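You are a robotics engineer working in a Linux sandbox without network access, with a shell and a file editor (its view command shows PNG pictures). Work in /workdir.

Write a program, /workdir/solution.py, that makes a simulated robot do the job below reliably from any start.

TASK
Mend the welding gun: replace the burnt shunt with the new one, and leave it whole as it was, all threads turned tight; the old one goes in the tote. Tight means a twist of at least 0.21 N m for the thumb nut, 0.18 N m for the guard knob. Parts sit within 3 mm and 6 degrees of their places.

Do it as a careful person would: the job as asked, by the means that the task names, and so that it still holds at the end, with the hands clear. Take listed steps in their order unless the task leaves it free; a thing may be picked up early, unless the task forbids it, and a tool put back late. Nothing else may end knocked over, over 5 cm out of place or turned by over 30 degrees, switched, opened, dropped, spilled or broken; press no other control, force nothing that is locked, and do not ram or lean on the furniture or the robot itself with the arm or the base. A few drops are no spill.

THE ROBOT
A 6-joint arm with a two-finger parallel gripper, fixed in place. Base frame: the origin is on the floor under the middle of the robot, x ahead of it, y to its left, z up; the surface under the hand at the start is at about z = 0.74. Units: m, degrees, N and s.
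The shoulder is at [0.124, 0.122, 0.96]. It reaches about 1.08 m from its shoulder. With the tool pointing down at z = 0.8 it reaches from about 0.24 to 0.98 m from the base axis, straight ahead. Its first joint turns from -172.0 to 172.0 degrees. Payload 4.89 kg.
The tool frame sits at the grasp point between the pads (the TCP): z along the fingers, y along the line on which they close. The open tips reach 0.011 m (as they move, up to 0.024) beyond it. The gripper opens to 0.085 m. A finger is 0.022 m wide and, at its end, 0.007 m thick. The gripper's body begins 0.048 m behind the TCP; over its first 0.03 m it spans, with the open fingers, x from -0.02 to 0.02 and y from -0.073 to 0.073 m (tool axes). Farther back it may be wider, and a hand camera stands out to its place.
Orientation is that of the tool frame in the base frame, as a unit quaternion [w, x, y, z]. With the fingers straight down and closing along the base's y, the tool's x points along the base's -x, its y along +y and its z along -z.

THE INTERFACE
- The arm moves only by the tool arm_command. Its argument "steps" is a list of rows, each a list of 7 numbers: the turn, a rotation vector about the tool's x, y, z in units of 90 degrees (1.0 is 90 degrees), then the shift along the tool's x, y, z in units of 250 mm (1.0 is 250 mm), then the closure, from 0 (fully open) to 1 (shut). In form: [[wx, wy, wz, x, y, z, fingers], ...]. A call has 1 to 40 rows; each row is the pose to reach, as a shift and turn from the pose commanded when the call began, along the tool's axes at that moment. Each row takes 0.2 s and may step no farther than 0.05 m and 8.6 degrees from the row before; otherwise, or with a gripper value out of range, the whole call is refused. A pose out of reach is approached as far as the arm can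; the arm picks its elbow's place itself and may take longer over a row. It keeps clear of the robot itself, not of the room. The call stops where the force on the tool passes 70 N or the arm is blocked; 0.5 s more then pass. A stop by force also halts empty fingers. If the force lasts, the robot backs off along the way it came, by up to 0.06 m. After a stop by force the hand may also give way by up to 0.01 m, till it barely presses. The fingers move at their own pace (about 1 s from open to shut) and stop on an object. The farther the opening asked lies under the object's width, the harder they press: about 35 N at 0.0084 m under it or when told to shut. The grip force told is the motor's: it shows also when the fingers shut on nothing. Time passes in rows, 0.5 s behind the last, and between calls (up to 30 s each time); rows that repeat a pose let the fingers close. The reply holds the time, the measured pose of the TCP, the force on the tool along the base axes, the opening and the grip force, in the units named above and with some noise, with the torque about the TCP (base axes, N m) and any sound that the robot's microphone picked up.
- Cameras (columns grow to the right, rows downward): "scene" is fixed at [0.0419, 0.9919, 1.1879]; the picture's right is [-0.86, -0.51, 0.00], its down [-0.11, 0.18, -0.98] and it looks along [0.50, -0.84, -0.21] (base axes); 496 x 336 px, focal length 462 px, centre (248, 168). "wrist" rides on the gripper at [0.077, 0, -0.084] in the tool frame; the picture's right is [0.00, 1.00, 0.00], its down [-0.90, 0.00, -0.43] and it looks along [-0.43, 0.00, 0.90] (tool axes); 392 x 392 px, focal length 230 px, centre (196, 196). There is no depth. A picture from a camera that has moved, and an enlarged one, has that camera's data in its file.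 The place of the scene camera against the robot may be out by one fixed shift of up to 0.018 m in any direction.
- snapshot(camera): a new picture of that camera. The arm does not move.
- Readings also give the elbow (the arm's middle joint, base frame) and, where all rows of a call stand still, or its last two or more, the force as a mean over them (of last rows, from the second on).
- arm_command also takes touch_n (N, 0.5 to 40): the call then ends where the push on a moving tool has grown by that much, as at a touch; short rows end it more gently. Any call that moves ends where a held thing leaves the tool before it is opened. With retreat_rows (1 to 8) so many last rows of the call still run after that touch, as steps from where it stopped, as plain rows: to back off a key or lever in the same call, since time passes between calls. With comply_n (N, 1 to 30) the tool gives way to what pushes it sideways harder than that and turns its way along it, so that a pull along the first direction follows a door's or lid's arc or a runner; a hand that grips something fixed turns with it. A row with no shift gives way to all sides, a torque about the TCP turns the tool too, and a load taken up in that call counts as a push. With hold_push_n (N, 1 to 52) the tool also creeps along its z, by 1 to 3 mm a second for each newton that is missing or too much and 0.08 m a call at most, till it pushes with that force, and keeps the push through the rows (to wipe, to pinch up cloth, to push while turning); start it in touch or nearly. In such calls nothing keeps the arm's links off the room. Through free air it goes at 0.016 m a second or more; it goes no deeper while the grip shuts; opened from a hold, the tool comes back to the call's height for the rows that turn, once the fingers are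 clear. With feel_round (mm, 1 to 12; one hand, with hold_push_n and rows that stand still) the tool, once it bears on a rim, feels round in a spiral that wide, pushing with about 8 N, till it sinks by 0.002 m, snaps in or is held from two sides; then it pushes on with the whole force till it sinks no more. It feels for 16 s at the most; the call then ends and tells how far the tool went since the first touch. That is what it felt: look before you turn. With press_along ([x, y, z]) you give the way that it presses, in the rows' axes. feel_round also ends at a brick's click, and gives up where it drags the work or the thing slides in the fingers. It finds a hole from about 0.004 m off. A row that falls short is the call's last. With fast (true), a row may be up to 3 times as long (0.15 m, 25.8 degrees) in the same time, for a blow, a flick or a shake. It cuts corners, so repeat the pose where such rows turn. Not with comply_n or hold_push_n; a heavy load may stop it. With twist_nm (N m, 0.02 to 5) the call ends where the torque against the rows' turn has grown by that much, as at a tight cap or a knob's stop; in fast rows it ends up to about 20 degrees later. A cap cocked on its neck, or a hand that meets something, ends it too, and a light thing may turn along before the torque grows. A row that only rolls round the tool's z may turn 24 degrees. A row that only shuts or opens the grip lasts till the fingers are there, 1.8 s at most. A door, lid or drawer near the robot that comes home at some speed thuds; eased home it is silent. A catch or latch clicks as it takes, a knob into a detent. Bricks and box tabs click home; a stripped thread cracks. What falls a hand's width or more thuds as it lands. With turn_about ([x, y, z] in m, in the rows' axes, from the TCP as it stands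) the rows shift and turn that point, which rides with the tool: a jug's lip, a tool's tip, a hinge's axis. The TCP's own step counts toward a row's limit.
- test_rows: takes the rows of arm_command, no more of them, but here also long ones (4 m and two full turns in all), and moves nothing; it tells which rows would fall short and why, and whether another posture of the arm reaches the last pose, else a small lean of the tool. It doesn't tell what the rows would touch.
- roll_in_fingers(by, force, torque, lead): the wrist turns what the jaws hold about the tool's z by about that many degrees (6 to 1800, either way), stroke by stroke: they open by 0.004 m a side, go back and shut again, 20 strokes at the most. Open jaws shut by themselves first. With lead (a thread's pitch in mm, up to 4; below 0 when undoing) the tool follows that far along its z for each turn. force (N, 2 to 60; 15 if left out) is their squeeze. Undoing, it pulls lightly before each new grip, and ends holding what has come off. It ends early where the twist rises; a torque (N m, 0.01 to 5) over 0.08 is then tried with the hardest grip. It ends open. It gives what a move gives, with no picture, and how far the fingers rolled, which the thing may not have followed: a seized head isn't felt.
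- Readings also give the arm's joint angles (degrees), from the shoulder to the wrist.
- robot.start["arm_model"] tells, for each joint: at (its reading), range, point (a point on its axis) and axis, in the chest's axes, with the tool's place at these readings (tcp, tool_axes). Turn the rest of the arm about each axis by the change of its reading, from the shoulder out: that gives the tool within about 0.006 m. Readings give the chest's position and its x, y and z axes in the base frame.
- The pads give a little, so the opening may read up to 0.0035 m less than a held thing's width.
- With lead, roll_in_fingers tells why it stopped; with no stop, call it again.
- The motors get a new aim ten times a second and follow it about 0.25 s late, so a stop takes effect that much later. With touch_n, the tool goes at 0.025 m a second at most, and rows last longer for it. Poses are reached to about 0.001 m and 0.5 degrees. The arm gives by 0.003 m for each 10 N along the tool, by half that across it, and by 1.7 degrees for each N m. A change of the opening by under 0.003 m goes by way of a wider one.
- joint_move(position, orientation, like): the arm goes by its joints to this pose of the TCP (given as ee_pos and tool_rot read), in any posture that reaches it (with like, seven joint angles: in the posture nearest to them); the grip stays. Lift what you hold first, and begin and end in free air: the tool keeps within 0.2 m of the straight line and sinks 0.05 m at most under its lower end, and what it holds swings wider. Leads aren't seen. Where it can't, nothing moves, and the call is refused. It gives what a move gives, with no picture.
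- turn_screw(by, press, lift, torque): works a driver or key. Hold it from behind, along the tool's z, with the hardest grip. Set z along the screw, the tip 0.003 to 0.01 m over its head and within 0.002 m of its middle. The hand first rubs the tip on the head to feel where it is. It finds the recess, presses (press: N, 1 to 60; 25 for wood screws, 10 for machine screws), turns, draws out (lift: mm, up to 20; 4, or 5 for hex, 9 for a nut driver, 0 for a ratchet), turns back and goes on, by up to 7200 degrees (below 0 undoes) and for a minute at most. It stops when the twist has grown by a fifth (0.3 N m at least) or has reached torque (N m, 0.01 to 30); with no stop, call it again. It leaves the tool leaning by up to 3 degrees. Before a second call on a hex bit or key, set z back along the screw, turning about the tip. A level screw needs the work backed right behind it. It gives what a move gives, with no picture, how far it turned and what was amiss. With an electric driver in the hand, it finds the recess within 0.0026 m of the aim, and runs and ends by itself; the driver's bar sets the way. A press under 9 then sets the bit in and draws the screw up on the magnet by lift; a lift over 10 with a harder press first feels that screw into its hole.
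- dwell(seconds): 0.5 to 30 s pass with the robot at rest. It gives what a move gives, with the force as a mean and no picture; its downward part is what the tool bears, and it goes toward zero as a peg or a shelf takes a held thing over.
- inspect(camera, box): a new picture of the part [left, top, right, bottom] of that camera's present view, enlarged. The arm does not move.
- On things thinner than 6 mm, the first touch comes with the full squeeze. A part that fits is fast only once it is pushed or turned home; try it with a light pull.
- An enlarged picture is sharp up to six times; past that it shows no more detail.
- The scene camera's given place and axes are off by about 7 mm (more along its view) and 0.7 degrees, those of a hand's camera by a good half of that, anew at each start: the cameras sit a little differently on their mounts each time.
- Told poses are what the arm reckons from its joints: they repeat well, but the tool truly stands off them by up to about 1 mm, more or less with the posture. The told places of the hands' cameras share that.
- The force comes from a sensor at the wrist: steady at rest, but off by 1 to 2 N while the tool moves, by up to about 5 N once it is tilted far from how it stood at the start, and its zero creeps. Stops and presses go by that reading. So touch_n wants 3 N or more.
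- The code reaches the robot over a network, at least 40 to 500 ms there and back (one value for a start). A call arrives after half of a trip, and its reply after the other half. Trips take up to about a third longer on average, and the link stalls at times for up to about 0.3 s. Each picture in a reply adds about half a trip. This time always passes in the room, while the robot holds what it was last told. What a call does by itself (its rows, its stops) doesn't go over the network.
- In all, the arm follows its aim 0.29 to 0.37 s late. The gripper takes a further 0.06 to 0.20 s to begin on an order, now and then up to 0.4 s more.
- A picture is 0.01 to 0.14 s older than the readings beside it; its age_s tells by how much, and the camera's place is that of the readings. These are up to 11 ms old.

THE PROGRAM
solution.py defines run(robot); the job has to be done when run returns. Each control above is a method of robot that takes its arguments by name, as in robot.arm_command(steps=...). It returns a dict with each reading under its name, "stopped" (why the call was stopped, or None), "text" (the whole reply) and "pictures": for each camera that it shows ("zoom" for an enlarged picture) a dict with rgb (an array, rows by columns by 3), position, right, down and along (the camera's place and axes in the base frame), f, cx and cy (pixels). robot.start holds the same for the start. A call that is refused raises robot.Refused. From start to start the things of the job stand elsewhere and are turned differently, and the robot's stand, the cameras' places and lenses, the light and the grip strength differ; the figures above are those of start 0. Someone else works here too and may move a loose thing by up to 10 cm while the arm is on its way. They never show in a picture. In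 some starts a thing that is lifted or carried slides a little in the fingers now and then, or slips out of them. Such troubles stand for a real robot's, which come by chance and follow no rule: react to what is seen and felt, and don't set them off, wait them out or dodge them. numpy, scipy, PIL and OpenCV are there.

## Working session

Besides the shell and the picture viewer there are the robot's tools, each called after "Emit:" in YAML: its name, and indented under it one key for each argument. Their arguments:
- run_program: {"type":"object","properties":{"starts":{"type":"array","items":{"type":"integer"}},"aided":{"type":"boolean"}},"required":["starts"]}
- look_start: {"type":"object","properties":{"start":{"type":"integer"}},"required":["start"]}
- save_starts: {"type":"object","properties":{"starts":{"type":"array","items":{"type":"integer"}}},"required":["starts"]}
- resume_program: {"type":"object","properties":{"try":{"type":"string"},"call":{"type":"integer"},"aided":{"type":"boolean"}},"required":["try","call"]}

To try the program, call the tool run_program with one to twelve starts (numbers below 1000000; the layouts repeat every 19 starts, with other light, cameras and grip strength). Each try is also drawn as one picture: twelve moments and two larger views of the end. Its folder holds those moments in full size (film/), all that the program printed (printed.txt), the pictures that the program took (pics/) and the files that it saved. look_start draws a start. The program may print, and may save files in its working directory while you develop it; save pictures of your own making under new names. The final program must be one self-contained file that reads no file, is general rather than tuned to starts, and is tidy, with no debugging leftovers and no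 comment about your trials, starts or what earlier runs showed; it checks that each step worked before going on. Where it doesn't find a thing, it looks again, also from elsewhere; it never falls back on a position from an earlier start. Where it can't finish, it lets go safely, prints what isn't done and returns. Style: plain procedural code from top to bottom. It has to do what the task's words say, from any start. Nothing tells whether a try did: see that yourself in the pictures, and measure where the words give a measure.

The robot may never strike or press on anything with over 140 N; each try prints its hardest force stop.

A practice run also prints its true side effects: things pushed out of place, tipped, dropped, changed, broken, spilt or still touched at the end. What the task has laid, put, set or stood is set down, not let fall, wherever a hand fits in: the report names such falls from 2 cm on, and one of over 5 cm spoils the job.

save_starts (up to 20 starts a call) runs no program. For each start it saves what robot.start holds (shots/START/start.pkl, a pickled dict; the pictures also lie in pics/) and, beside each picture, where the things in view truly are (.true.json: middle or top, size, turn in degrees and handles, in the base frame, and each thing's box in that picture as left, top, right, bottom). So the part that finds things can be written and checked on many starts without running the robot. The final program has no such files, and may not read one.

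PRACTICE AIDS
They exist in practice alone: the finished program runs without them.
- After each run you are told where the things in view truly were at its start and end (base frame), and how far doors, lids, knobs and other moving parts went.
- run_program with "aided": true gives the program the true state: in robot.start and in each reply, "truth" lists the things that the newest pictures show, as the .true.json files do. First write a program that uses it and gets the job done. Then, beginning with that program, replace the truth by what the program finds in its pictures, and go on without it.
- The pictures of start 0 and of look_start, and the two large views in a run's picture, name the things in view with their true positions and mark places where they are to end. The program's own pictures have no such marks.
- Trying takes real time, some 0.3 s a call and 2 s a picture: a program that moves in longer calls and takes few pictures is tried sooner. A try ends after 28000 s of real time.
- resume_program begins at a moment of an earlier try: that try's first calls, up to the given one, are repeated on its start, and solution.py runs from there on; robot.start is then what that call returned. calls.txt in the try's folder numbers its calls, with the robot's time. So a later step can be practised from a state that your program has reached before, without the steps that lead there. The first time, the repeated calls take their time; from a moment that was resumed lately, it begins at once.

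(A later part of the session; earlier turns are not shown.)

```bash
cd /workdir; cat dev/harness.py; cat dev/build.sh; cat runs/015_start0/printed.txt | cut -c1-220 | tail -120
```

```text
# ================= development harness (never part of the final file) =================
import pickle as _pk
_LOG = []
class _Proxy:
    def __init__(self, robot):
        self._r = robot; self.start = robot.start; self.Refused = robot.Refused; self.truth = robot.start.get("truth"); self.n = 0
    def __getattr__(self, name):
        f = getattr(self._r, name)
        def call(**kw):
            r = f(**kw); self.n += 1
            if r.get("truth"): self.truth = r["truth"]
            if "ee_pos" in r:
                o = {k: v for k, v in kw.items() if k != "steps"}
                extra = [l for l in r["text"].split("\n") if not l.startswith(("time_s", "ee_pos", "tool_rot", "force", "mean force", "wrist_t", "opening", "grip_f", "joint", "elbow", "chest"))]
                q = r["tool_rot"]; R = Rotation.from_quat([*q[1:], q[0]]).as_matrix()
                print(f"   #{self.n} t{r['time_s']:.0f} {name[:4]}{len(kw.get('steps', []))} {o or ''} p{r['ee_pos']} h{heading(R):.1f} tl{tilt(R):.1f} j7 {r['joint angles'][6]} F{r.get('mean force', r['force'])} Tz{r['wrist_torque'][2]} o{r['opening']}", " | ".join(extra).replace("the force on the tool changed by as much as was asked","TOUCH").replace("; the commanded pose now lies on the row's line, as far along as the tool got","")[:300])
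            return r
        return call
def _truth(kind, place):
    key = {id(KNOB): "knob", id(NUT): "nut", id(WASHER): "washer", id(GUARD): "shunt guard", id(NEW_SHUNT): "new shunt", id(BURNT_SHUNT): "burnt", id(TOTE): "tote"}[id(kind)]
    out = []
    for t in now.robot.truth or []:
        if key in t["name"]:
            c = np.array(t.get("centre", t.get("top")), float); c[2] = t["foot_top_z"][0] if "foot_top_z" in t else c[2] - 0.004
            out.append((norm(c - place[:3, 3]), np.round((place[:3, 3] - c) * 1e3, 1).tolist(), round(float(wrap(heading(place) - t["yaw"] - (0 if kind is TOTE else 90), 180)), 1), t.get("tilt")))
    return min(out)[1:] if out else None
_refine, _candidates, _hand_view, _run, _calibrate, _measure_hold, _find = refine, candidates, hand_view, run, calibrate, measure_hold, find
def hand_view(picture, tool, opening):
    view = _hand_view(picture, tool, opening); view.index = len(_LOG)
    _LOG.append(dict(n=now.robot.n, pic=picture, tool=tool, opening=opening, error=now.camera_error, truth=now.robot.truth, fits=[], asks=[]))
    return view
def candidates(view, kind, near, radius, swing):
    c = _candidates(view, kind, near, radius, swing); now.scores.update({id(p): s for s, p in c}); now.keep += c; return c
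def refine(view, kind, place, free):
    r = _refine(view, kind, place, free); now.tried.append((now.scores[id(place)], *r)); return r
def find(view, part, near, radius, swing=90, lifts=(0.0,)):
    now.scores, now.tried, now.keep = {}, [], []
    place = _find(view, part, near, radius, swing, lifts)
    name = [k for k, v in globals().items() if v is part.kind and k.isupper()][0]
    _LOG[view.index]["asks"].append((name, near, radius, swing, lifts, place, view.camera, view.seen > 0.5))
    show = [t for t in now.tried if t[1] is place] or now.tried[:1]
    rest = max([min(1, t[0] / max(t[3], .01)) + t[2] for t in now.tried if show and apart(t[1], show[0][1]) > 0.002] + [0])
    for s, p, sup, vis in show:
        _LOG[view.index]["fits"].append((name, p))
        print(f"   @{view.index} {part.name} {'OK' if place is not None else 'NONE'} r{radius:.3f} free={len(lifts) > 1} score{s:.2f} sup{sup:.2f} vis{vis:.2f} merit{min(1, s / max(vis, .01)) + sup:.2f} next{rest:.2f} at{np.round(p[:3, 3], 4).tolist()} h{heading(p):.1f} tl{tilt(p):.1f} err{_truth(part.kind, p)}")
    if not show: print(f"   @{view.index} {part.name} NONE no candidates")
    return place
def calibrate():
    v = _calibrate(); e = now.camera_error
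    print("   CAL", np.round(e[:3, 3] * 1e3, 1), np.round(Rotation.from_matrix(e[:3, :3]).as_rotvec(degrees=True), 2), "gun", np.round(now.gun[:3, 3], 4), round(heading(now.gun), 2), _truth(GUARD, now.parts["guard"].seat))
    return v
def measure_hold(part):
    _measure_hold(part); d = now.hold @ inv(part.kind.hold)
    print("   HOLD", part.name, np.round((now.hold - part.kind.hold)[:3, 3] * 1e3, 1), np.round(Rotation.from_matrix(d[:3, :3]).as_rotvec(degrees=True), 1))
def run(robot):
    try:
        _run(_Proxy(robot))
    finally:
        _pk.dump(_LOG, open("log.pkl", "wb"))
#!/bin/sh
cd /workdir/dev
if [ "$1" = final ]; then cp main.py ../solution.py; else cat main.py harness.py > ../solution.py; fi
python -m py_compile ../solution.py && rm -rf ../__pycache__
   #87 t218 arm_1  p[0.3683, -0.1391, 0.768] h179.5 tl0.2 j7 -47.2 F[-0.73, -0.15, 0.49] Tz0.0 o0.0732 
   #88 t220 arm_6  p[0.3683, -0.1392, 0.914] h179.5 tl0.2 j7 -47.1 F[-0.84, 0.25, 0.6] Tz-0.02 o0.0732 
Done: take off the guard.
   #89 t222 arm_1  p[0.3683, -0.1392, 0.9139] h179.5 tl0.2 j7 -47.1 F[-0.56, -0.25, 0.07] Tz-0.01 o0.0459 
   #90 t224 arm_8  p[0.5449, 0.0007, 0.9141] h-180.0 tl0.4 j7 -16.1 F[-0.08, 0.28, 0.23] Tz0.0 o0.0459 
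   #91 t227 arm_10 {'touch_n': 8} p[0.5457, 0.0005, 0.8763] h180.0 tl0.1 j7 -15.9 F[-0.24, -0.38, 0.5] Tz0.0 o0.0459 
   @9 front nut OK r0.012 free=False score0.95 sup0.98 vis1.00 merit1.93 next0.85 at[0.5451, 0.0007, 0.8259] h179.9 tl0.0 err([0.1, 0.7, -0.1], -0.1, 0)
   #93 t228 arm_3  p[0.5449, 0.0001, 0.8761] h180.0 tl0.1 j7 -16.0 F[-0.16, -0.36, 0.13] Tz0.0 o0.0459 
   #94 t232 arm_14 {'touch_n': 4} p[0.545, 0.0003, 0.8528] h179.5 tl0.2 j7 -15.4 F[-0.08, -0.1, 0.35] Tz0.0 o0.0459 
   #95 t235 arm_11  p[0.5452, 0.0004, 0.8522] h14.3 tl0.3 j7 149.6 F[-0.41, -0.4, 0.57] Tz0.0 o0.0465 
   #96 t236 arm_1  p[0.5453, -0.0002, 0.8525] h14.5 tl0.2 j7 149.5 F[-0.03, -2.18, 0.5] Tz0.02 o0.0288 
   #97 t240 arm_16  p[0.5452, -0.0, 0.8532] h-45.8 tl0.1 j7 -150.3 F[0.22, -5.89, -6.61] Tz-0.03 o0.0288 
   #98 t242 arm_1  p[0.5452, -0.0001, 0.8532] h-45.7 tl0.1 j7 -150.3 F[-0.24, -0.31, 0.32] Tz-0.01 o0.0468 
   #99 t246 arm_16  p[0.5454, 0.0012, 0.8565] h14.1 tl0.4 j7 149.9 F[-0.33, -0.31, 0.08] Tz-0.02 o0.0468 
   #100 t248 arm_1  p[0.5458, 0.0, 0.8566] h14.1 tl0.3 j7 149.8 F[0.09, -2.39, 0.19] Tz0.0 o0.03 
   #101 t252 arm_16  p[0.5454, -0.0007, 0.8578] h-45.5 tl0.2 j7 -150.5 F[2.52, -3.82, -7.45] Tz-0.04 o0.03 
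   #102 t254 arm_1  p[0.5455, -0.0007, 0.8578] h-45.5 tl0.2 j7 -150.6 F[-0.21, -0.3, -0.02] Tz-0.02 o0.0468 
   #103 t258 arm_16  p[0.545, 0.0002, 0.8568] h13.3 tl0.2 j7 150.7 F[-0.34, -0.37, 0.34] Tz-0.01 o0.0468 
   #104 t259 arm_1  p[0.5451, -0.0003, 0.857] h13.3 tl0.3 j7 150.7 F[0.01, -1.94, 0.36] Tz0.01 o0.0297 
   #105 t263 arm_16  p[0.5454, -0.0001, 0.8581] h-46.8 tl0.1 j7 -149.2 F[0.15, -6.18, -7.13] Tz-0.03 o0.0297 
   #106 t265 arm_1  p[0.5454, -0.0001, 0.8581] h-46.8 tl0.1 j7 -149.3 F[-0.4, -0.64, 0.24] Tz-0.01 o0.0465 
   #107 t269 arm_16  p[0.5457, 0.0008, 0.858] h14.1 tl0.3 j7 149.9 F[-0.28, -0.39, 0.38] Tz0.01 o0.0465 
   #108 t270 arm_1  p[0.5457, -0.0002, 0.8585] h14.1 tl0.2 j7 149.9 F[0.18, -2.09, 0.54] Tz0.03 o0.0288 
   #109 t274 arm_16  p[0.5455, -0.0003, 0.8595] h-45.8 tl0.2 j7 -150.1 F[0.02, -4.71, -6.87] Tz-0.03 o0.0288 
   #110 t276 arm_1  p[0.5455, -0.0003, 0.8595] h-45.6 tl0.2 j7 -150.3 F[-0.57, -0.03, 0.14] Tz0.0 o0.0468 
   #111 t280 arm_16  p[0.545, 0.0007, 0.8597] h13.6 tl0.3 j7 150.3 F[-0.4, -0.48, 0.48] Tz0.0 o0.0468 
   #112 t281 arm_1  p[0.5452, -0.0002, 0.8598] h13.6 tl0.2 j7 150.3 F[-0.15, -1.97, 0.5] Tz-0.01 o0.03 
   #113 t285 arm_16  p[0.5451, -0.0002, 0.8609] h-45.9 tl0.3 j7 -150.1 F[0.23, -5.87, -6.43] Tz0.0 o0.03 
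   #114 t287 arm_1  p[0.5451, -0.0002, 0.8609] h-45.6 tl0.3 j7 -150.4 F[-0.37, -0.62, 0.44] Tz-0.01 o0.0468 
   #115 t291 arm_16  p[0.5453, 0.001, 0.8599] h13.4 tl0.1 j7 150.7 F[-0.15, -0.56, 0.6] Tz0.01 o0.0468 
   #116 t293 arm_1  p[0.5457, -0.0, 0.86] h13.4 tl0.3 j7 150.7 F[0.03, -2.4, 0.43] Tz-0.01 o0.0297 
   #117 t297 arm_16  p[0.5456, -0.0004, 0.861] h-46.7 tl0.2 j7 -149.3 F[-0.09, -5.15, -7.17] Tz-0.03 o0.0297 
   #118 t298 arm_1  p[0.5457, -0.0005, 0.861] h-46.4 tl0.2 j7 -149.5 F[-0.4, -0.6, 0.49] Tz0.0 o0.0465 
   #119 t302 arm_16  p[0.5456, 0.0008, 0.8616] h13.9 tl0.1 j7 150.2 F[-0.41, -0.39, 0.48] Tz0.0 o0.0468 
   #120 t304 arm_1  p[0.5459, -0.0, 0.8619] h13.9 tl0.2 j7 150.1 F[-0.08, -1.84, 0.68] Tz0.01 o0.0288 
   #121 t308 arm_16  p[0.5454, -0.0006, 0.8628] h-45.7 tl0.3 j7 -150.2 F[0.04, -4.96, -6.9] Tz0.0 o0.0288 
   #122 t310 arm_1  p[0.5454, -0.0006, 0.8628] h-45.6 tl0.3 j7 -150.3 F[-0.49, -0.28, 0.35] Tz0.01 o0.0468 
   #123 t314 arm_16  p[0.5457, 0.0008, 0.8631] h13.6 tl0.1 j7 150.6 F[-0.59, -0.45, 0.42] Tz0.01 o0.0468 
   #124 t316 arm_1  p[0.5458, -0.0002, 0.8633] h13.6 tl0.2 j7 150.6 F[-0.28, -1.99, 0.51] Tz0.01 o0.03 
   #125 t319 arm_16  p[0.5451, 0.0002, 0.8659] h-46.2 tl0.4 j7 -149.7 F[1.16, -3.01, -1.24] Tz0.01 o0.03 
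   #126 t322 arm_8 {'touch_n': 15} p[0.5453, 0.001, 0.8829] h-46.4 tl0.2 j7 -149.4 F[-0.14, -0.49, -0.25] Tz-0.01 o0.03 
   #127 t323 arm_3  p[0.5452, 0.0009, 0.9163] h-46.4 tl0.2 j7 -149.4 F[-0.78, -0.2, 0.28] Tz-0.01 o0.03 
   #128 t328 arm_19  p[0.4203, 0.1203, 0.9165] h-179.9 tl0.5 j7 -2.5 F[-0.4, -0.49, -0.15] Tz0.0 o0.03 
   #129 t335 arm_29 {'touch_n': 8} p[0.4212, 0.1203, 0.7865] h179.7 tl0.3 j7 -1.7 F[-0.12, -0.41, 0.12] Tz0.02 o0.03 
   #130 t338 arm_17 {'touch_n': 4} p[0.4208, 0.121, 0.7697] h179.7 tl0.3 j7 -1.6 F[-0.3, 0.0, 1.5] Tz0.01 o0.03 stopped in row 11: the force on the tool changed by as much as was asked; the commanded pose now lies on the
   #131 t340 arm_4  p[0.4208, 0.121, 0.7697] h179.7 tl0.3 j7 -1.6 F[-0.25, -0.2, 0.61] Tz0.01 o0.03 
   #132 t341 arm_1  p[0.4209, 0.1211, 0.7697] h179.5 tl0.4 j7 -1.4 F[-0.46, -0.39, 0.73] Tz0.02 o0.0468 
   #133 t343 arm_6  p[0.4205, 0.1205, 0.9141] h179.5 tl0.4 j7 -1.5 F[-1.21, -0.49, 0.66] Tz0.0 o0.0468 
Done: take off the front nut.
   #134 t346 arm_10  p[0.6755, 0.0015, 0.9142] h-179.9 tl0.4 j7 -12.7 F[-0.04, -0.67, 0.63] Tz-0.01 o0.0468 
   #135 t348 arm_10 {'touch_n': 8} p[0.6753, 0.0, 0.8761] h179.7 tl0.3 j7 -12.2 F[-0.6, -0.64, 0.79] Tz0.02 o0.0468 
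   @10 rear nut OK r0.012 free=False score0.95 sup0.94 vis1.00 merit1.88 next0.82 at[0.6751, 0.0004, 0.8259] h179.9 tl0.0 err([0.1, 0.4, -0.1], -0.1, 0)
   #137 t350 arm_3  p[0.6751, 0.0, 0.8762] h-179.9 tl0.2 j7 -12.7 F[-0.44, -0.51, 0.83] Tz0.01 o0.0468 
   #138 t354 arm_14 {'touch_n': 4} p[0.675, 0.0008, 0.8522] h179.7 tl0.2 j7 -12.2 F[-0.44, -0.23, 0.75] Tz0.01 o0.0468 
   #139 t356 arm_10  p[0.6752, 0.0008, 0.8524] h17.7 tl0.2 j7 149.8 F[-0.43, -0.33, 0.68] Tz0.0 o0.0471 
   #140 t358 arm_1  p[0.6757, 0.0, 0.8524] h17.7 tl0.2 j7 149.8 F[-0.12, -2.17, 0.74] Tz0.0 o0.0285 
   #141 t362 arm_16  p[0.6754, -0.0004, 0.8535] h-41.9 tl0.0 j7 -150.6 F[0.38, -5.26, -6.21] Tz-0.02 o0.0285 
   #142 t364 arm_1  p[0.6754, -0.0004, 0.8535] h-41.9 tl0.0 j7 -150.7 F[-0.44, -0.82, 0.34] Tz0.0 o0.0468 
   #143 t368 arm_16  p[0.6755, 0.0008, 0.8563] h17.1 tl0.3 j7 150.3 F[-0.59, -0.45, 0.23] Tz0.01 o0.0468 
   #144 t369 arm_1  p[0.6757, -0.0001, 0.8566] h16.8 tl0.2 j7 150.6 F[0.12, -1.99, 0.36] Tz0.01 o0.03 
   #145 t373 arm_16  p[0.6757, -0.0007, 0.8577] h-42.8 tl0.1 j7 -149.8 F[-0.31, -4.7, -6.19] Tz-0.04 o0.03 
   #146 t375 arm_1  p[0.6757, -0.0008, 0.8577] h-42.6 tl0.1 j7 -150.1 F[-0.42, -0.25, 0.51] Tz-0.01 o0.0468 
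   #147 t379 arm_16  p[0.6754, 0.0009, 0.857] h16.9 tl0.2 j7 150.6 F[-0.43, -0.4, 0.22] Tz0.01 o0.0468 
   #148 t381 arm_1  p[0.6757, 0.0, 0.8572] h16.9 tl0.1 j7 150.5 F[0.66, -2.0, 0.15] Tz-0.01 o0.0297 
   #149 t384 arm_16  p[0.6756, -0.0006, 0.8582] h-42.9 tl0.1 j7 -149.7 F[0.16, -4.49, -5.55] Tz-0.02 o0.0297 
   #150 t386 arm_1  p[0.6756, -0.0007, 0.8582] h-42.7 tl0.0 j7 -149.9 F[-0.35, -0.65, 0.36] Tz0.0 o0.0468 
   #151 t390 arm_16  p[0.6752, 0.0004, 0.8584] h16.7 tl0.3 j7 150.6 F[-0.39, -0.34, 0.48] Tz0.02 o0.0468 
   #152 t392 arm_1  p[0.6753, -0.0, 0.8587] h16.8 tl0.2 j7 150.6 F[0.12, -2.16, 0.64] Tz0.02 o0.0288 
   #153 t396 arm_16  p[0.6753, -0.0004, 0.8595] h-43.1 tl0.1 j7 -149.4 F[0.03, -4.85, -6.25] Tz0.02 o0.0288 
   #154 t398 arm_1  p[0.6754, -0.0004, 0.8595] h-43.1 tl0.1 j7 -149.4 F[-0.51, -0.29, 0.62] Tz0.0 o0.0468 
   #155 t402 arm_16  p[0.6753, 0.0009, 0.8593] h17.2 tl0.3 j7 150.1 F[-0.35, -0.1, 0.54] Tz0.01 o0.0468 
   #156 t403 arm_1  p[0.6756, -0.0, 0.8596] h17.4 tl0.1 j7 150.1 F[0.6, -1.78, 0.63] Tz0.02 o0.03 
   #157 t407 arm_16  p[0.6755, -0.0006, 0.8606] h-42.3 tl0.1 j7 -150.3 F[1.25, -3.96, -6.34] Tz-0.04 o0.03 
   #158 t409 arm_1  p[0.6756, -0.0007, 0.8607] h-42.1 tl0.1 j7 -150.5 F[-0.69, -0.32, 0.09] Tz-0.01 o0.0468 
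   #159 t413 arm_16  p[0.6751, 0.0004, 0.8604] h17.0 tl0.1 j7 150.4 F[-0.51, 0.0, 0.73] Tz0.0 o0.0468 
   #160 t414 arm_1  p[0.6751, -0.0002, 0.8607] h17.0 tl0.1 j7 150.4 F[-0.15, -1.38, 0.79] Tz-0.01 o0.0297 
   #161 t418 arm_16  p[0.6756, -0.0003, 0.862] h-43.1 tl0.1 j7 -149.5 F[0.19, -4.95, -6.29] Tz-0.03 o0.0297 
   #162 t420 arm_1  p[0.6756, -0.0004, 0.862] h-43.1 tl0.0 j7 -149.5 F[-0.4, -0.17, 0.46] Tz0.0 o0.0468 
   #163 t424 arm_16  p[0.6755, 0.001, 0.861] h17.5 tl0.3 j7 150.0 F[0.01, -0.04, 0.95] Tz0.01 o0.0468 
   #164 t426 arm_1  p[0.6756, -0.0001, 0.8612] h17.5 tl0.2 j7 149.9 F[0.72, -1.88, 0.94] Tz0.01 o0.0288 
   #165 t430 arm_16  p[0.6755, -0.0006, 0.8621] h-42.1 tl0.1 j7 -150.5 F[0.51, -4.33, -5.27] Tz-0.05 o0.0288 
   #166 t431 arm_1  p[0.6756, -0.0007, 0.8621] h-41.9 tl0.1 j7 -150.6 F[-0.22, -0.09, 0.38] Tz-0.02 o0.0468 
   #167 t435 arm_16  p[0.6753, 0.0008, 0.8631] h16.7 tl0.4 j7 150.6 F[-0.28, -0.03, 0.7] Tz0.0 o0.0468 
   #168 t437 arm_1  p[0.6755, -0.0002, 0.8635] h16.7 tl0.3 j7 150.6 F[0.43, -1.87, 0.6] Tz0.0 o0.03 
   #169 t441 arm_16  p[0.6751, -0.0001, 0.866] h-43.2 tl0.3 j7 -149.4 F[0.37, -2.28, -0.91] Tz0.0 o0.03 
   #170 t443 arm_8 {'touch_n': 15} p[0.6756, 0.0011, 0.8823] h-43.3 tl0.2 j7 -149.1 F[-0.26, 0.16, -0.35] Tz-0.01 o0.03 
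   #171 t444 arm_3  p[0.675, 0.0004, 0.9172] h-43.3 tl0.2 j7 -149.2 F[-0.46, 0.33, -0.27] Tz-0.01 o0.03 
   #172 t450 arm_20  p[0.3209, 0.0408, 0.918] h180.0 tl0.4 j7 -21.3 F[-0.69, 0.03, -0.34] Tz0.01 o0.03 
   #173 t456 arm_29 {'touch_n': 8} p[0.3208, 0.0408, 0.7998] h-179.9 tl0.2 j7 -21.7 F[-0.4, 0.0, 0.2] Tz0.01 o0.03 out of reach, approached as far as the arm can: row 25 (row 25: the arm would meet the robot's body; shor
   #174 t457 arm_23 {'touch_n': 4} p[0.3209, 0.0408, 0.7999] h-179.9 tl0.2 j7 -21.7 F[-0.5, 0.2, 0.3] Tz0.01 o0.03 out of reach, approached as far as the arm can: row 2 (row 2: the arm would meet the robot's body; short 
Trying again: the rear nut found no level place to stand.
   #175 t458 arm_5  p[0.3201, 0.0409, 0.9167] h-179.9 tl0.2 j7 -21.7 F[-1.13, 0.55, 0.21] Tz-0.01 o0.03 
   #176 t461 arm_8  p[0.4211, 0.241, 0.9174] h179.5 tl0.3 j7 16.2 F[0.06, 0.73, 0.02] Tz-0.01 o0.03 
   #177 t468 arm_29 {'touch_n': 8} p[0.4202, 0.2409, 0.786] h-179.9 tl0.2 j7 15.7 F[-0.23, -0.13, 0.09] Tz0.01 o0.03 
   #178 t471 arm_16 {'touch_n': 4} p[0.4204, 0.2408, 0.7702] h-179.9 tl0.3 j7 15.5 F[-0.3, -0.1, 0.5] Tz0.0 o0.03 stopped in row 10: the force on the tool changed by as much as was asked; the commanded pose now lies on t
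   #179 t472 arm_4  p[0.4204, 0.2408, 0.7702] h-179.9 tl0.3 j7 15.5 F[-0.35, -0.11, 0.61] Tz0.0 o0.03 
   #180 t474 arm_1  p[0.4204, 0.2408, 0.7702] h-179.9 tl0.3 j7 15.5 F[-0.37, 0.0, 0.77] Tz0.0 o0.0468 
   #181 t476 arm_6  p[0.4206, 0.2407, 0.9142] h-179.9 tl0.3 j7 15.5 F[-0.55, -0.21, 0.49] Tz-0.01 o0.0468 
Done: take off the rear nut.
   #182 t478 arm_9  p[0.5454, 0.0006, 0.9141] h179.7 tl0.3 j7 -15.5 F[0.09, -0.17, 0.65] Tz-0.01 o0.0468 
   #183 t482 arm_14 {'touch_n': 8} p[0.5455, 0.0006, 0.8584] h-179.9 tl0.5 j7 -15.8 F[-0.02, -0.08, 0.76] Tz0.01 o0.0468 
   @11 front washer OK r0.012 free=False score0.87 sup0.96 vis1.00 merit1.83 next0.98 at[0.5453, 0.0007, 0.8159] h179.9 tl0.0 err([0.3, 0.7, -0.1], -0.1, 0)
   #185 t484 arm_3  p[0.5447, 0.0001, 0.8576] h179.7 tl0.4 j7 -15.8 F[-0.02, 0.09, 0.59] Tz0.0 o0.0468 
   #186 t486 arm_11 {'touch_n': 4} p[0.5454, 0.0007, 0.8418] h180.0 tl0.2 j7 -15.8 F[-0.17, 0.0, 0.94] Tz0.01 o0.0468 
   #187 t488 arm_1  p[0.5454, 0.0007, 0.8419] h180.0 tl0.2 j7 -15.8 F[-0.02, -0.09, 1.02] Tz0.01 o0.0309 
   #188 t491 arm_11 {'touch_n': 15} p[0.5454, 0.0008, 0.8675] h180.0 tl0.2 j7 -15.8 F[-0.01, -0.06, -0.32] Tz-0.02 o0.0309 
   #189 t493 arm_4  p[0.5451, 0.0008, 0.9156] h180.0 tl0.2 j7 -15.8 F[-0.39, 0.46, 0.32] Tz-0.01 o0.0 
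Trying again: the front washer slipped out of the fingers.
   #190 t494 arm_1  p[0.5451, 0.0008, 0.9155] h180.0 tl0.2 j7 -15.8 F[0.09, 0.39, 0.09] Tz-0.01 o0.0477 
   #191 t499 arm_29 {'touch_n': 8} p[0.5456, 0.0009, 0.8233] h180.0 tl0.1 j7 -15.9 F[-0.4, -0.3, 2.2] Tz0.01 o0.0477 stopped in row 21: the force on the tool changed by as much as was asked; the commanded pose now lies o
Trying again: the hand met something (stopped in row 21: the force on the tool changed by as much as was asked; the commanded pose now lies on the row's line, as far along as the tool got).
   #192 t500 arm_11 {'touch_n': 8} p[0.5456, 0.0011, 0.8233] h180.0 tl0.1 j7 -15.8 F[-0.4, -0.8, 2.2] Tz0.01 o0.0477 stopped in row 3: the force on the tool changed by as much as was asked; the commanded pose now lies on
Trying again: the hand met something (stopped in row 3: the force on the tool changed by as much as was asked; the commanded pose now lies on the row's line, as far along as the tool got).
   #193 t502 arm_11 {'touch_n': 8} p[0.5456, 0.0012, 0.8233] h180.0 tl0.1 j7 -15.8 F[-0.4, -0.8, 2.2] Tz0.01 o0.0477 stopped in row 3: the force on the tool changed by as much as was asked; the commanded pose now lies on
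Trying again: the hand met something (stopped in row 3: the force on the tool changed by as much as was asked; the commanded pose now lies on the row's line, as far along as the tool got).
   #194 t503 arm_11 {'touch_n': 8} p[0.5455, 0.0013, 0.8232] h180.0 tl0.1 j7 -15.9 F[-0.3, -1.1, 2.0] Tz0.01 o0.0477 stopped in row 3: the force on the tool changed by as much as was asked; the commanded pose now lies on
Stopped: the hand met something (stopped in row 3: the force on the tool changed by as much as was asked; the commanded pose now lies on the row's line, as far along as the tool got). Not done: take off the front washer;
   #195 t505 arm_5  p[0.5451, 0.0015, 0.9142] h180.0 tl0.1 j7 -15.9 F[-0.63, 0.5, 0.62] Tz0.0 o0.0477 
   #196 t507 arm_6  p[0.5455, 0.0009, 1.0394] h180.0 tl0.1 j7 -15.9 F[-0.45, 0.38, 0.86] Tz-0.01 o0.0477 
   #197 t508 arm_3  p[0.5611, 0.0003, 1.0401] h180.0 tl0.1 j7 -15.5 F[0.1, 0.01, 0.56] Tz0.0 o0.0477 
```

```bash
cd /workdir; sed -n 360,592p dev/main.py
```

```text
# ---------------------------------------------------------------- seeing

def make_view(picture):
    told = np.eye(4)
    told[:3, :3] = Rotation.from_matrix(np.column_stack([picture[k] for k in ("right", "down", "along")])).as_matrix()
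    told[:3, 3] = picture["position"]
    image = np.asarray(picture["rgb"], np.float32)
    return Record(told=told, camera=told, image=image, seen=np.ones(image.shape[:2], np.float32),
                  f=picture["f"], centre=np.array([picture["cx"], picture["cy"]]) - 0.5)


def project(view, points, camera=None):
    local = apply(inv(view.camera if camera is None else camera), points)
    return view.centre + view.f * local[..., :2] / np.maximum(local[..., 2:], 1e-3)


def sample(image, pixels):
    x, y = np.moveaxis(np.clip(pixels, -1e4, 1e4).astype(np.float32), -1, 0)
    return cv2.remap(image, x, y, cv2.INTER_LINEAR)


def hide(view, points):
    hull = cv2.convexHull(np.clip(project(view, points), -1e4, 1e4).astype(np.int32))
    cv2.fillConvexPoly(view.seen, hull, 0.0)


def hand_view(picture, tool, opening):
    """A view from the wrist camera, with the hand masked out."""
    view = make_view(picture)
    view.camera = view.told @ now.camera_error
    half, tip = opening / 2, FINGER_REACH - 2.4 * max(0.0, opening - 0.012) ** 2
    finger = lattice((-0.012, 0.012), (half, half + 0.012), (tip, tip - 0.04))
    knuckle = np.vstack([lattice((-0.012, 0.012), (half + 0.002, half + 0.038), tip - 0.041),
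                         lattice(0.012, (0.4 * half, 0.09), -0.06)])
    palm = lattice((-0.02, 0.02), (0, 0.02), (-0.048, -0.08))
    for points in (finger, knuckle, palm):
        for side in (1, -1):
            hide(view, apply(tool, points * [1, side, 1]))
    return view


def look(at=None, radius=0.0):
    """A new wrist view, enlarged round the point `at` if one is given."""
    if at is None:
        picture = now.robot.snapshot(camera="wrist")["pictures"]["wrist"]
    else:
        camera = now.tool @ now.mount @ now.camera_error
        size = now.lens.image.shape[0]
        half = min(size / 2, now.lens.f * radius / apply(inv(camera), at)[2])
        middle = np.clip(project(now.lens, at, camera), half, size - half)
        box = [int(value) for value in (*(middle - half), *(middle + half))]
        picture = now.robot.inspect(camera="wrist", box=box)["pictures"]["zoom"]
    now.tool = make_view(picture).told @ inv(now.mount)
    return hand_view(picture, now.tool, now.reading["opening"])


def trace(view, kind, place, reach):
    """Search across the outline, up to reach pixels, for the picture's edges.

    Gives the model points that met one, the pixels and normals there, and how many points are in view.
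    """
    xy, outward, wall = kind.edges[:, :2], kind.edges[:, 2:4], kind.edges[:, 4]
    facing = ((apply(inv(place), view.camera[:3, 3])[:2] - xy) * outward).sum(1) > 0
    points = np.column_stack([xy, kind.top - wall * facing])
    pixels = project(view, apply(place, points))
    along = project(view, apply(place, points + 1e-4 * np.column_stack([-outward[:, 1], outward[:, 0], 0 * wall])))
    normals = (along - pixels)[:, ::-1] * [1, -1] / np.maximum(norm(along - pixels, axis=1, keepdims=True), 1e-9)
    offsets = np.arange(-reach - 1, reach + 1.01, 0.25)
    lines = pixels[:, None] + offsets[:, None] * normals[:, None]
    profile = sample(cv2.GaussianBlur(view.image, (0, 0), 0.7), lines)
    slope, offsets = norm(profile[:, 4:] - profile[:, :-4], axis=2), offsets[2:-2]
    crests = slope * (slope >= maximum_filter1d(slope, 9, axis=1))
    crests[:, [0, -1]] = 0.0
    peak = np.argmax(crests / (crests + 20) * np.exp(-(offsets / reach) ** 2), axis=1)
    strength = crests[np.arange(len(peak)), peak]
    weights = np.clip(slope - 0.6 * strength[:, None], 0, None) * (abs(offsets - offsets[peak, None]) < 1.8)
    found = pixels + normals * ((weights @ offsets) / (weights.sum(1) + 1e-9))[:, None]
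    visible = sample(view.seen, lines[:, len(offsets) // 2 - 4:len(offsets) // 2 + 9]).min(1) > 0.99
    good = visible & (strength > 4)
    return points[good], found[good], normals[good], visible.sum()


def misfit(view, place, traced, camera=None):
    points, found, normals, _ = traced
    return ((project(view, apply(place, points), camera) - found) * normals).sum(1)


def pixels_per_metre(view, place):
    return view.f / max(apply(inv(view.camera), place[:3, 3])[2], 0.03)


def refine(view, kind, place, free):
    """Fit the outline to the picture; also give the shares of it that lie on edges and that are in view.

    A part lying level may shift and yaw; a free one may also rise and tilt.
    """
    spread = np.array([0.01, 0.01, 0.01, 0.1, 0.1, 0.1])
    loose = np.array([True, True, free, free, free, not kind.is_round])
    scale = pixels_per_metre(view, place)
    tolerance = max(0.8, 0.0004 * scale)
    face = raised(np.eye(4), kind.top)

    def moved(values):
        change = np.zeros(6)
        change[loose] = values * spread[loose]
        return place @ face @ nudge(change) @ inv(face)

    values = np.zeros(loose.sum())
    for reach in np.linspace(max(3.0, 2.0 * kind.cells[1] * scale), 2 * tolerance, 4):
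        traced = trace(view, kind, moved(values), reach)
        if len(traced[0]) < 0.25 * len(kind.edges):
            return place, 0.0, 0.0
        values = least_squares(lambda v: np.append(misfit(view, moved(v), traced), v), values,
                               loss="cauchy", f_scale=reach / 4).x
    on_edges = np.sum(abs(misfit(view, moved(values), traced)) < tolerance)
    return moved(values), on_edges / traced[3], traced[3] / len(kind.edges)


def candidates(view, kind, near, radius, swing):
    """The likeliest level places within radius and swing (degrees) of `near`, by outline and colour."""
    cell = float(np.clip(1.5 / pixels_per_metre(view, near), *kind.cells))
    margin = int(norm(kind.size[:2]) / 2 / cell) + 2
    span = int(radius / cell)
    axis = np.arange(-span - margin, span + margin + 1) * cell
    level = pose(*near[:3, 3], heading(near))
    pixels = project(view, apply(level, lattice(axis, axis, kind.top))).reshape(len(axis), len(axis), 2)
    blur = max(0.5, 0.5 * cell * pixels_per_metre(view, near))
    flat = sample(cv2.GaussianBlur(view.image, (0, 0), blur), pixels)
    seen = cv2.erode(sample(view.seen, pixels), np.ones((5, 5))) > 0.99
    slope = (cv2.Sobel(flat, -1, 1, 0) + 1j * cv2.Sobel(flat, -1, 0, 1)) / 8
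    doubled = (slope ** 2).sum(-1)      # the doubled angle makes light-to-dark and dark-to-light alike
    smooth = 1 / (1 + abs(doubled) / kind.rough ** 2)
    doubled /= abs(doubled) + (1 + 0.025 * flat.mean(-1)) ** 2
    features = np.dstack([doubled.real, doubled.imag, kind.colour(flat) * smooth]).astype(np.float32)
    features[~seen] = 0.0

    yaws = [0] if kind.is_round else np.arange(-swing, swing + 1, 2.5)
    best = np.full((2 * span + 1, 2 * span + 1), -1.0)
    best_yaw = np.zeros_like(best)
    for yaw in yaws:
        turn = np.exp(1j * np.radians(yaw))
        normal = (kind.edges[:, 2:4] @ [1, 1j] * turn) ** 2
        template = np.zeros((2 * margin + 1, 2 * margin + 1, 3), np.float32)
        for channel, (points, weight) in enumerate([(kind.edges, 0.7 * normal.real), (kind.edges, 0.7 * normal.imag),
                                                    (kind.face, 0.3)]):
            spots = points[:, :2] @ [1, 1j] * turn / cell + margin * (1 + 1j)
            np.add.at(template, (np.rint(spots.imag).astype(int), np.rint(spots.real).astype(int), channel),
                      weight / len(points))
        score = cv2.matchTemplate(features, template, cv2.TM_CCORR)
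        best_yaw[score > best] = yaw
        best = np.maximum(best, score)

    places = []
    for _ in range(4):
        _, score, _, (column, row) = cv2.minMaxLoc(best)
        if score > 0.4:
            places.append((score, level @ pose((column - span) * cell, (row - span) * cell, 0,
                                               best_yaw[row, column])))
        cv2.circle(best, (column, row), 5 if kind.is_round else 10, -1.0, -1)
    return places


def find(view, part, near, radius, swing=90, lifts=(0.0,)):
    """The part's place in this view, or None. With several lifts to try, its height and tilt are measured too."""
    kind = part.kind
    others = [other.place for other in now.parts.values()
              if other.kind.is_round and not other.on_gun and other is not part and other is not now.held]
    found = [candidate for lift in lifts for candidate in candidates(view, kind, raised(near, lift), radius, swing)]
    best, best_merit = None, 1.2 if radius < 0.02 else 1.5
    for score, rough in sorted(found, key=lambda candidate: -candidate[0])[:6]:
        if kind.is_round and not part.on_gun and any(norm((rough - other)[:3, 3]) < 0.015 for other in others):
            continue
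        place, support, in_view = refine(view, kind, rough, len(lifts) > 1)
        if in_view > 0.55 and min(1.0, score / in_view) + support > best_merit:
            best, best_merit = place, min(1.0, score / in_view) + support
    return best


def look_closely(part, near, radius, lifts=(0.0,)):
    """Find a part that is expected within radius of a place close under the hand."""
    if part.kind.is_round:
        view = look(apply(near, (0, 0, part.kind.top)), radius + 0.022)
    else:
        view = look()
    if now.held is not None and now.held is not part:
        hide(view, apply(now.tool @ now.hold, corners(now.held.kind)))
    return find(view, part, near, radius, 20, lifts)


def seek(part):
    """Find a loose thing: from above where it was last seen, then from higher up and from round about."""
    last = apply(inv(now.gun), part.place[:3, 3])
    for dx, dy, height in [(0, 0, 0.21), (0, 0, 0.32), (-0.12, 0.15, 0.3), (-0.12, -0.15, 0.3),
                           (0.1, -0.2, 0.32), (0.1, 0.2, 0.32), (-0.2, 0, 0.3)]:
        x = last[0] + dx if height > 0.31 else min(last[0] + dx, 0.07)
        travel(pointing_down(*apply(now.gun, (x, last[1] + dy, height)), now.work_yaw))
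        view = look()
        if now.held is not None:
            hide(view, apply(now.tool @ now.hold, corners(now.held.kind)))
        place = find(view, part, part.place, 1.2 * height)
        if place is not None:
            part.place = place
            return
    raise Setback(f"the {part.name} is nowhere to be seen")


# ---------------------------------------------------------------- finding the gun

def gun_from_scene():
    """Where the fixed camera sees the most yellow at the guard's height, within the arm's reach."""
    view = make_view(now.robot.snapshot(camera="scene")["pictures"]["scene"])
    axis = np.arange(-0.9, 0.9, 0.005)
    grid = lattice(axis, axis, BENCH_Z + 0.11).reshape(len(axis), len(axis), 3)
    rgb = sample(view.image, project(view, grid))
    yellow = is_yellow(rgb) * (rgb[..., 1] - rgb[..., 2])
    yellow = cv2.GaussianBlur(yellow * (abs(norm(grid[..., :2], axis=2) - 0.65) < 0.25), (0, 0), 8)
    return grid[np.unravel_index(np.argmax(yellow), yellow.shape)][:2]


def find_gun():
    """Find the guard with the wrist camera; the teal transformer tells which way round the gun stands."""
    guard = now.parts["guard"]
    x, y = gun_from_scene()
    bearing = np.degrees(np.arctan2(y, x))
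    ahead = np.degrees(np.arctan2(now.tool[1, 3], now.tool[0, 3]))
    stations = [(np.hypot(x, y) - 0.03, bearing)] + [(0.6, ahead + side) for side in (0, 30, -30, 60, -60)]
    for distance, bearing in stations:
        go(pose(yaw=bearing) @ pointing_down(distance, 0, BENCH_Z + 0.36, 180))
        view = look()
        place = find(view, guard, pose(*now.tool[:2, 3], BENCH_Z + guard.offset[2]), 0.3)
        if place is not None:
            def teal(gun):
```

```bash
cd /workdir; ls runs/015_start0 runs/015_start0/film; grep -n "#17[34]" runs/015_start0/printed.txt; head -60 runs/015_start0/printed.txt | cut -c1-200; ls runs
```

```text
runs/015_start0:
calls.txt
film
film.png
log.pkl
pics
printed.txt
solution.py

runs/015_start0/film:
00_0s.png
01_22s.png
02_49s.png
03_83s.png
04_105s.png
05_135s.png
06_169s.png
07_212s.png
08_269s.png
09_338s.png
10_424s.png
11_508s.png
175:   #173 t456 arm_29 {'touch_n': 8} p[0.3208, 0.0408, 0.7998] h-179.9 tl0.2 j7 -21.7 F[-0.4, 0.0, 0.2] Tz0.01 o0.03 out of reach, approached as far as the arm can: row 25 (row 25: the arm would meet the robot's body; short by 0.004 m and 0.0 degrees)
176:   #174 t457 arm_23 {'touch_n': 4} p[0.3209, 0.0408, 0.7999] h-179.9 tl0.2 j7 -21.7 F[-0.5, 0.2, 0.3] Tz0.01 o0.03 out of reach, approached as far as the arm can: row 2 (row 2: the arm would meet the robot's body; short by 0.004 m and 0.0 degrees)
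   #2 t2 arm_6  p[0.5605, 0.0383, 1.1002] h-176.1 tl0.0 j7 -15.1 F[0.15, 0.34, -0.09] Tz0.01 o0.0852 
   @0 guard OK r0.300 free=False score0.85 sup0.84 vis1.00 merit1.69 next1.03 at[0.6109, -0.0049, 0.828] h-0.4 tl0.0 err([0.9, -4.9, 0.0], -0.4, 0)
   #4 t5 arm_1  p[0.5605, 0.0382, 1.1003] h-176.1 tl0.0 j7 -15.1 F[0.07, -0.57, -0.09] Tz0.01 o0.0087 
   #5 t7 arm_4  p[0.5657, -0.0046, 1.1001] h179.5 tl0.1 j7 -15.4 F[-0.29, -0.48, 0.02] Tz0.01 o0.0087 
   #6 t9 arm_7  p[0.5659, -0.0045, 0.9201] h179.5 tl0.0 j7 -15.4 F[0.46, -0.24, -0.1] Tz0.01 o0.0087 
   #7 t14 arm_35 {'touch_n': 4} p[0.5656, -0.0041, 0.8851] h179.5 tl0.1 j7 -15.4 F[0.1, 0.1, 0.8] Tz0.02 o0.0087 stopped in row 20: the force on the tool changed by as much as was asked; the commanded
   #8 t15 arm_3  p[0.566, -0.0044, 0.9142] h179.5 tl0.1 j7 -15.4 F[-0.31, -0.13, -0.06] Tz-0.03 o0.0087 
   #9 t17 arm_1  p[0.566, -0.0044, 0.9142] h179.5 tl0.0 j7 -15.4 F[0.16, -0.13, -0.46] Tz-0.02 o0.0849 
   #10 t19 arm_4  p[0.5657, -0.0042, 0.97] h179.5 tl0.0 j7 -15.4 F[-0.43, 0.15, 0.08] Tz-0.01 o0.0849 
   #11 t22 arm_14  p[0.6113, -0.0054, 0.9698] h89.5 tl0.1 j7 75.9 F[-0.35, -0.1, 0.06] Tz0.01 o0.0849 
   #12 t24 arm_3  p[0.6107, -0.0044, 0.9699] h89.6 tl0.1 j7 76.0 F[-0.49, -0.13, 0.16] Tz0.0 o0.0849 
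   #14 t29 arm_22  p[0.6112, -0.0052, 0.97] h-113.6 tl0.4 j7 -81.0 F[-0.01, -0.11, 0.08] Tz0.01 o0.0849 
   #15 t31 arm_5  p[0.6112, -0.0051, 0.9698] h-90.5 tl0.3 j7 -104.0 F[-0.49, -0.14, 0.02] Tz0.0 o0.0849 
   #16 t32 arm_3  p[0.6112, -0.0051, 0.9698] h-90.6 tl0.3 j7 -104.0 F[-0.47, -0.22, 0.08] Tz-0.01 o0.0849 
   #18 t36 arm_14  p[0.6099, -0.0055, 0.9701] h179.8 tl0.2 j7 -14.5 F[0.03, -0.38, 0.12] Tz0.0 o0.0849 
   #19 t37 arm_3  p[0.6106, -0.0049, 0.9703] h179.8 tl0.3 j7 -14.6 F[-0.21, -0.21, 0.29] Tz0.01 o0.0849 
   #21 t39 arm_4  p[0.6099, -0.0046, 0.9248] h179.8 tl0.4 j7 -14.2 F[0.25, -0.11, -0.11] Tz0.02 o0.0849 
   #23 t42 arm_7  p[0.6101, -0.0045, 1.1199] h179.8 tl0.4 j7 -14.2 F[-0.41, 0.32, 0.7] Tz-0.01 o0.0849 
   #24 t44 arm_9  p[0.5079, -0.2536, 1.1196] h179.5 tl0.2 j7 -44.0 F[-0.19, -0.4, 0.17] Tz-0.01 o0.0849 
   #25 t46 arm_3  p[0.5093, -0.2537, 1.1198] h179.5 tl0.4 j7 -44.2 F[0.03, 0.24, 0.23] Tz0.0 o0.0849 
   #27 t50 arm_15  p[0.5134, 0.2456, 1.1204] h179.5 tl0.2 j7 13.8 F[0.17, 0.48, 0.28] Tz0.0 o0.0849 
   #28 t51 arm_3  p[0.5135, 0.2456, 1.1195] h179.4 tl0.2 j7 13.8 F[0.12, -0.31, 0.11] Tz0.01 o0.0849 
   CAL [ 6.3  1.2 -0.4] [ 0.26 -0.13 -0.24] gun [6.103e-01 6.000e-04 7.399e-01] -0.12 ([0.3, 0.6, -0.1], -0.1, 0)
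   @5 tote OK r0.550 free=False score0.91 sup0.83 vis0.90 merit1.83 next1.58 at[0.6637, -0.3921, 0.7399] h-84.5 tl0.0 err([-1.3, 2.9, -0.1], 0.5, None)
   @6 tote NONE r0.550 free=False score0.52 sup0.50 vis1.00 merit1.02 next0.87 at[0.5802, 0.0764, 0.7399] h-89.0 tl0.0 err([-84.8, 471.4, -0.1], -4.0, None)
   @5 new shunt NONE r0.550 free=False score0.59 sup0.37 vis1.00 merit0.96 next1.12 at[0.6287, -0.1747, 0.7399] h1.7 tl0.0 err([-109.3, -412.7, -0.1], 67.7, 0)
   @6 new shunt OK r0.550 free=False score0.89 sup0.81 vis1.00 merit1.70 next1.13 at[0.7392, 0.239, 0.7399] h-66.2 tl0.0 err([1.2, 1.0, -0.1], -0.2, 0)
Done: find the gun, the tote and the new shunt.
   #30 t63 arm_1  p[0.5126, 0.2461, 1.1199] h179.4 tl0.4 j7 14.1 F[0.07, -0.21, 0.23] Tz-0.01 o0.0501 
   #31 t66 arm_10  p[0.6111, -0.0517, 1.1186] h180.0 tl0.1 j7 -19.3 F[0.25, -0.56, 0.08] Tz0.0 o0.0501 
   #32 t68 arm_8  p[0.6109, -0.0513, 0.9168] h180.0 tl0.4 j7 -19.4 F[0.45, -0.34, -0.24] Tz0.01 o0.0501 
   @7 knob OK r0.012 free=False score0.84 sup0.90 vis1.00 merit1.74 next0.86 at[0.6104, -0.0515, 0.8609] h179.9 tl0.0 err([0.4, 0.5, -0.1], -0.1, 0)
   #34 t70 arm_3  p[0.6102, -0.0516, 0.9157] h180.0 tl0.3 j7 -19.2 F[0.05, -0.07, 0.11] Tz0.01 o0.0501 
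   #35 t74 arm_16 {'touch_n': 4} p[0.6108, -0.0509, 0.8894] h180.0 tl0.4 j7 -19.4 F[-0.15, -0.23, 0.33] Tz0.01 o0.0501 
   #36 t77 arm_11  p[0.6107, -0.0511, 0.889] h10.3 tl0.3 j7 150.2 F[-0.22, -0.05, 0.1] Tz0.0 o0.0501 
   #37 t79 arm_1  p[0.611, -0.0518, 0.8892] h10.3 tl0.2 j7 150.2 F[0.2, -2.04, 0.45] Tz-0.01 o0.0327 
   #38 t83 arm_16  p[0.6106, -0.053, 0.8898] h-49.8 tl0.4 j7 -149.9 F[0.96, -7.23, -5.13] Tz0.01 o0.0327 
   #39 t84 arm_1  p[0.6106, -0.0531, 0.8898] h-49.5 tl0.6 j7 -150.2 F[0.0, -0.65, 0.13] Tz0.0 o0.0495 
   #40 t88 arm_16  p[0.611, -0.0511, 0.8925] h10.1 tl0.2 j7 150.5 F[-0.3, -0.08, 0.08] Tz-0.01 o0.0495 
   #41 t90 arm_1  p[0.6111, -0.0519, 0.8928] h10.2 tl0.2 j7 150.5 F[-0.2, -1.68, 0.05] Tz-0.02 o0.0336 
   #42 t94 arm_16  p[0.6109, -0.0528, 0.8936] h-49.8 tl0.6 j7 -149.4 F[4.03, -6.18, -4.82] Tz-0.03 o0.0336 
   #43 t96 arm_1  p[0.6109, -0.0528, 0.8936] h-49.5 tl0.7 j7 -149.6 F[-0.15, -0.17, -0.04] Tz0.0 o0.0504 
   #44 t100 arm_16  p[0.6107, -0.0511, 0.893] h10.4 tl0.1 j7 150.3 F[-0.13, -0.36, 0.37] Tz0.01 o0.0504 
   #45 t101 arm_1  p[0.6109, -0.052, 0.8932] h10.3 tl0.1 j7 150.2 F[0.24, -2.36, 0.38] Tz-0.01 o0.0324 
   #46 t105 arm_16  p[0.6106, -0.053, 0.8939] h-49.4 tl0.2 j7 -150.1 F[1.65, -7.62, -5.58] Tz0.0 o0.0324 
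   #47 t107 arm_1  p[0.6106, -0.053, 0.8939] h-49.2 tl0.3 j7 -150.3 F[-0.29, -0.35, 0.01] Tz0.0 o0.0504 
   #48 t111 arm_16  p[0.6106, -0.0513, 0.8942] h10.1 tl0.1 j7 150.6 F[-0.23, -0.41, 0.45] Tz0.01 o0.0504 
   #49 t112 arm_1  p[0.6107, -0.0522, 0.8943] h10.1 tl0.0 j7 150.5 F[0.08, -2.24, 0.69] Tz0.0 o0.0333 
   #50 t116 arm_16  p[0.6103, -0.0527, 0.8952] h-49.5 tl0.3 j7 -149.8 F[0.26, -4.79, -6.74] Tz-0.01 o0.0333 
   #51 t118 arm_1  p[0.6103, -0.0527, 0.8952] h-49.5 tl0.2 j7 -150.0 F[-0.35, -0.2, 0.09] Tz0.01 o0.0501 
   #52 t122 arm_16  p[0.6106, -0.0511, 0.8953] h10.2 tl0.2 j7 150.4 F[-0.22, -0.32, 0.33] Tz0.0 o0.0501 
   #53 t124 arm_1  p[0.6106, -0.0521, 0.8954] h10.1 tl0.1 j7 150.4 F[-0.07, -2.16, 0.39] Tz0.0 o0.0336 
   #54 t128 arm_16  p[0.6106, -0.0529, 0.8963] h-49.5 tl0.1 j7 -149.9 F[0.23, -5.24, -5.32] Tz0.01 o0.0336 
   #55 t130 arm_1  p[0.6106, -0.053, 0.8963] h-49.4 tl0.1 j7 -150.1 F[-0.12, -0.29, 0.16] Tz0.0 o0.0504 
   #56 t134 arm_16  p[0.6106, -0.0514, 0.8957] h10.1 tl0.2 j7 150.5 F[-0.27, -0.49, 0.71] Tz0.0 o0.0504 
   #57 t135 arm_1  p[0.6107, -0.052, 0.8961] h10.1 tl0.1 j7 150.5 F[-0.04, -2.15, 0.72] Tz-0.02 o0.0324 
   #58 t139 arm_16  p[0.6106, -0.0529, 0.8968] h-49.5 tl0.1 j7 -149.9 F[0.11, -4.95, -6.62] Tz-0.02 o0.0324 
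   #59 t141 arm_1  p[0.6106, -0.053, 0.8968] h-49.4 tl0.2 j7 -150.1 F[-0.3, -0.55, 0.31] Tz0.0 o0.0504 
   #60 t145 arm_16  p[0.6106, -0.0514, 0.8967] h9.9 tl0.1 j7 150.7 F[-0.3, -0.48, 0.07] Tz0.0 o0.0504 
   #61 t146 arm_1  p[0.6106, -0.0519, 0.8969] h9.9 tl0.1 j7 150.7 F[0.06, -2.18, 0.52] Tz0.01 o0.0333 
002_start0
003_start0
004_start0
005_start0
006_start0
007_start0
008_start0
009_start0
010_start0
011_start0
012_start1
012_start10
012_start15
012_start17
012_start18
012_start3
012_start4
012_start5
012_start6
012_start9
013_start0
014_start0
015_start0
```

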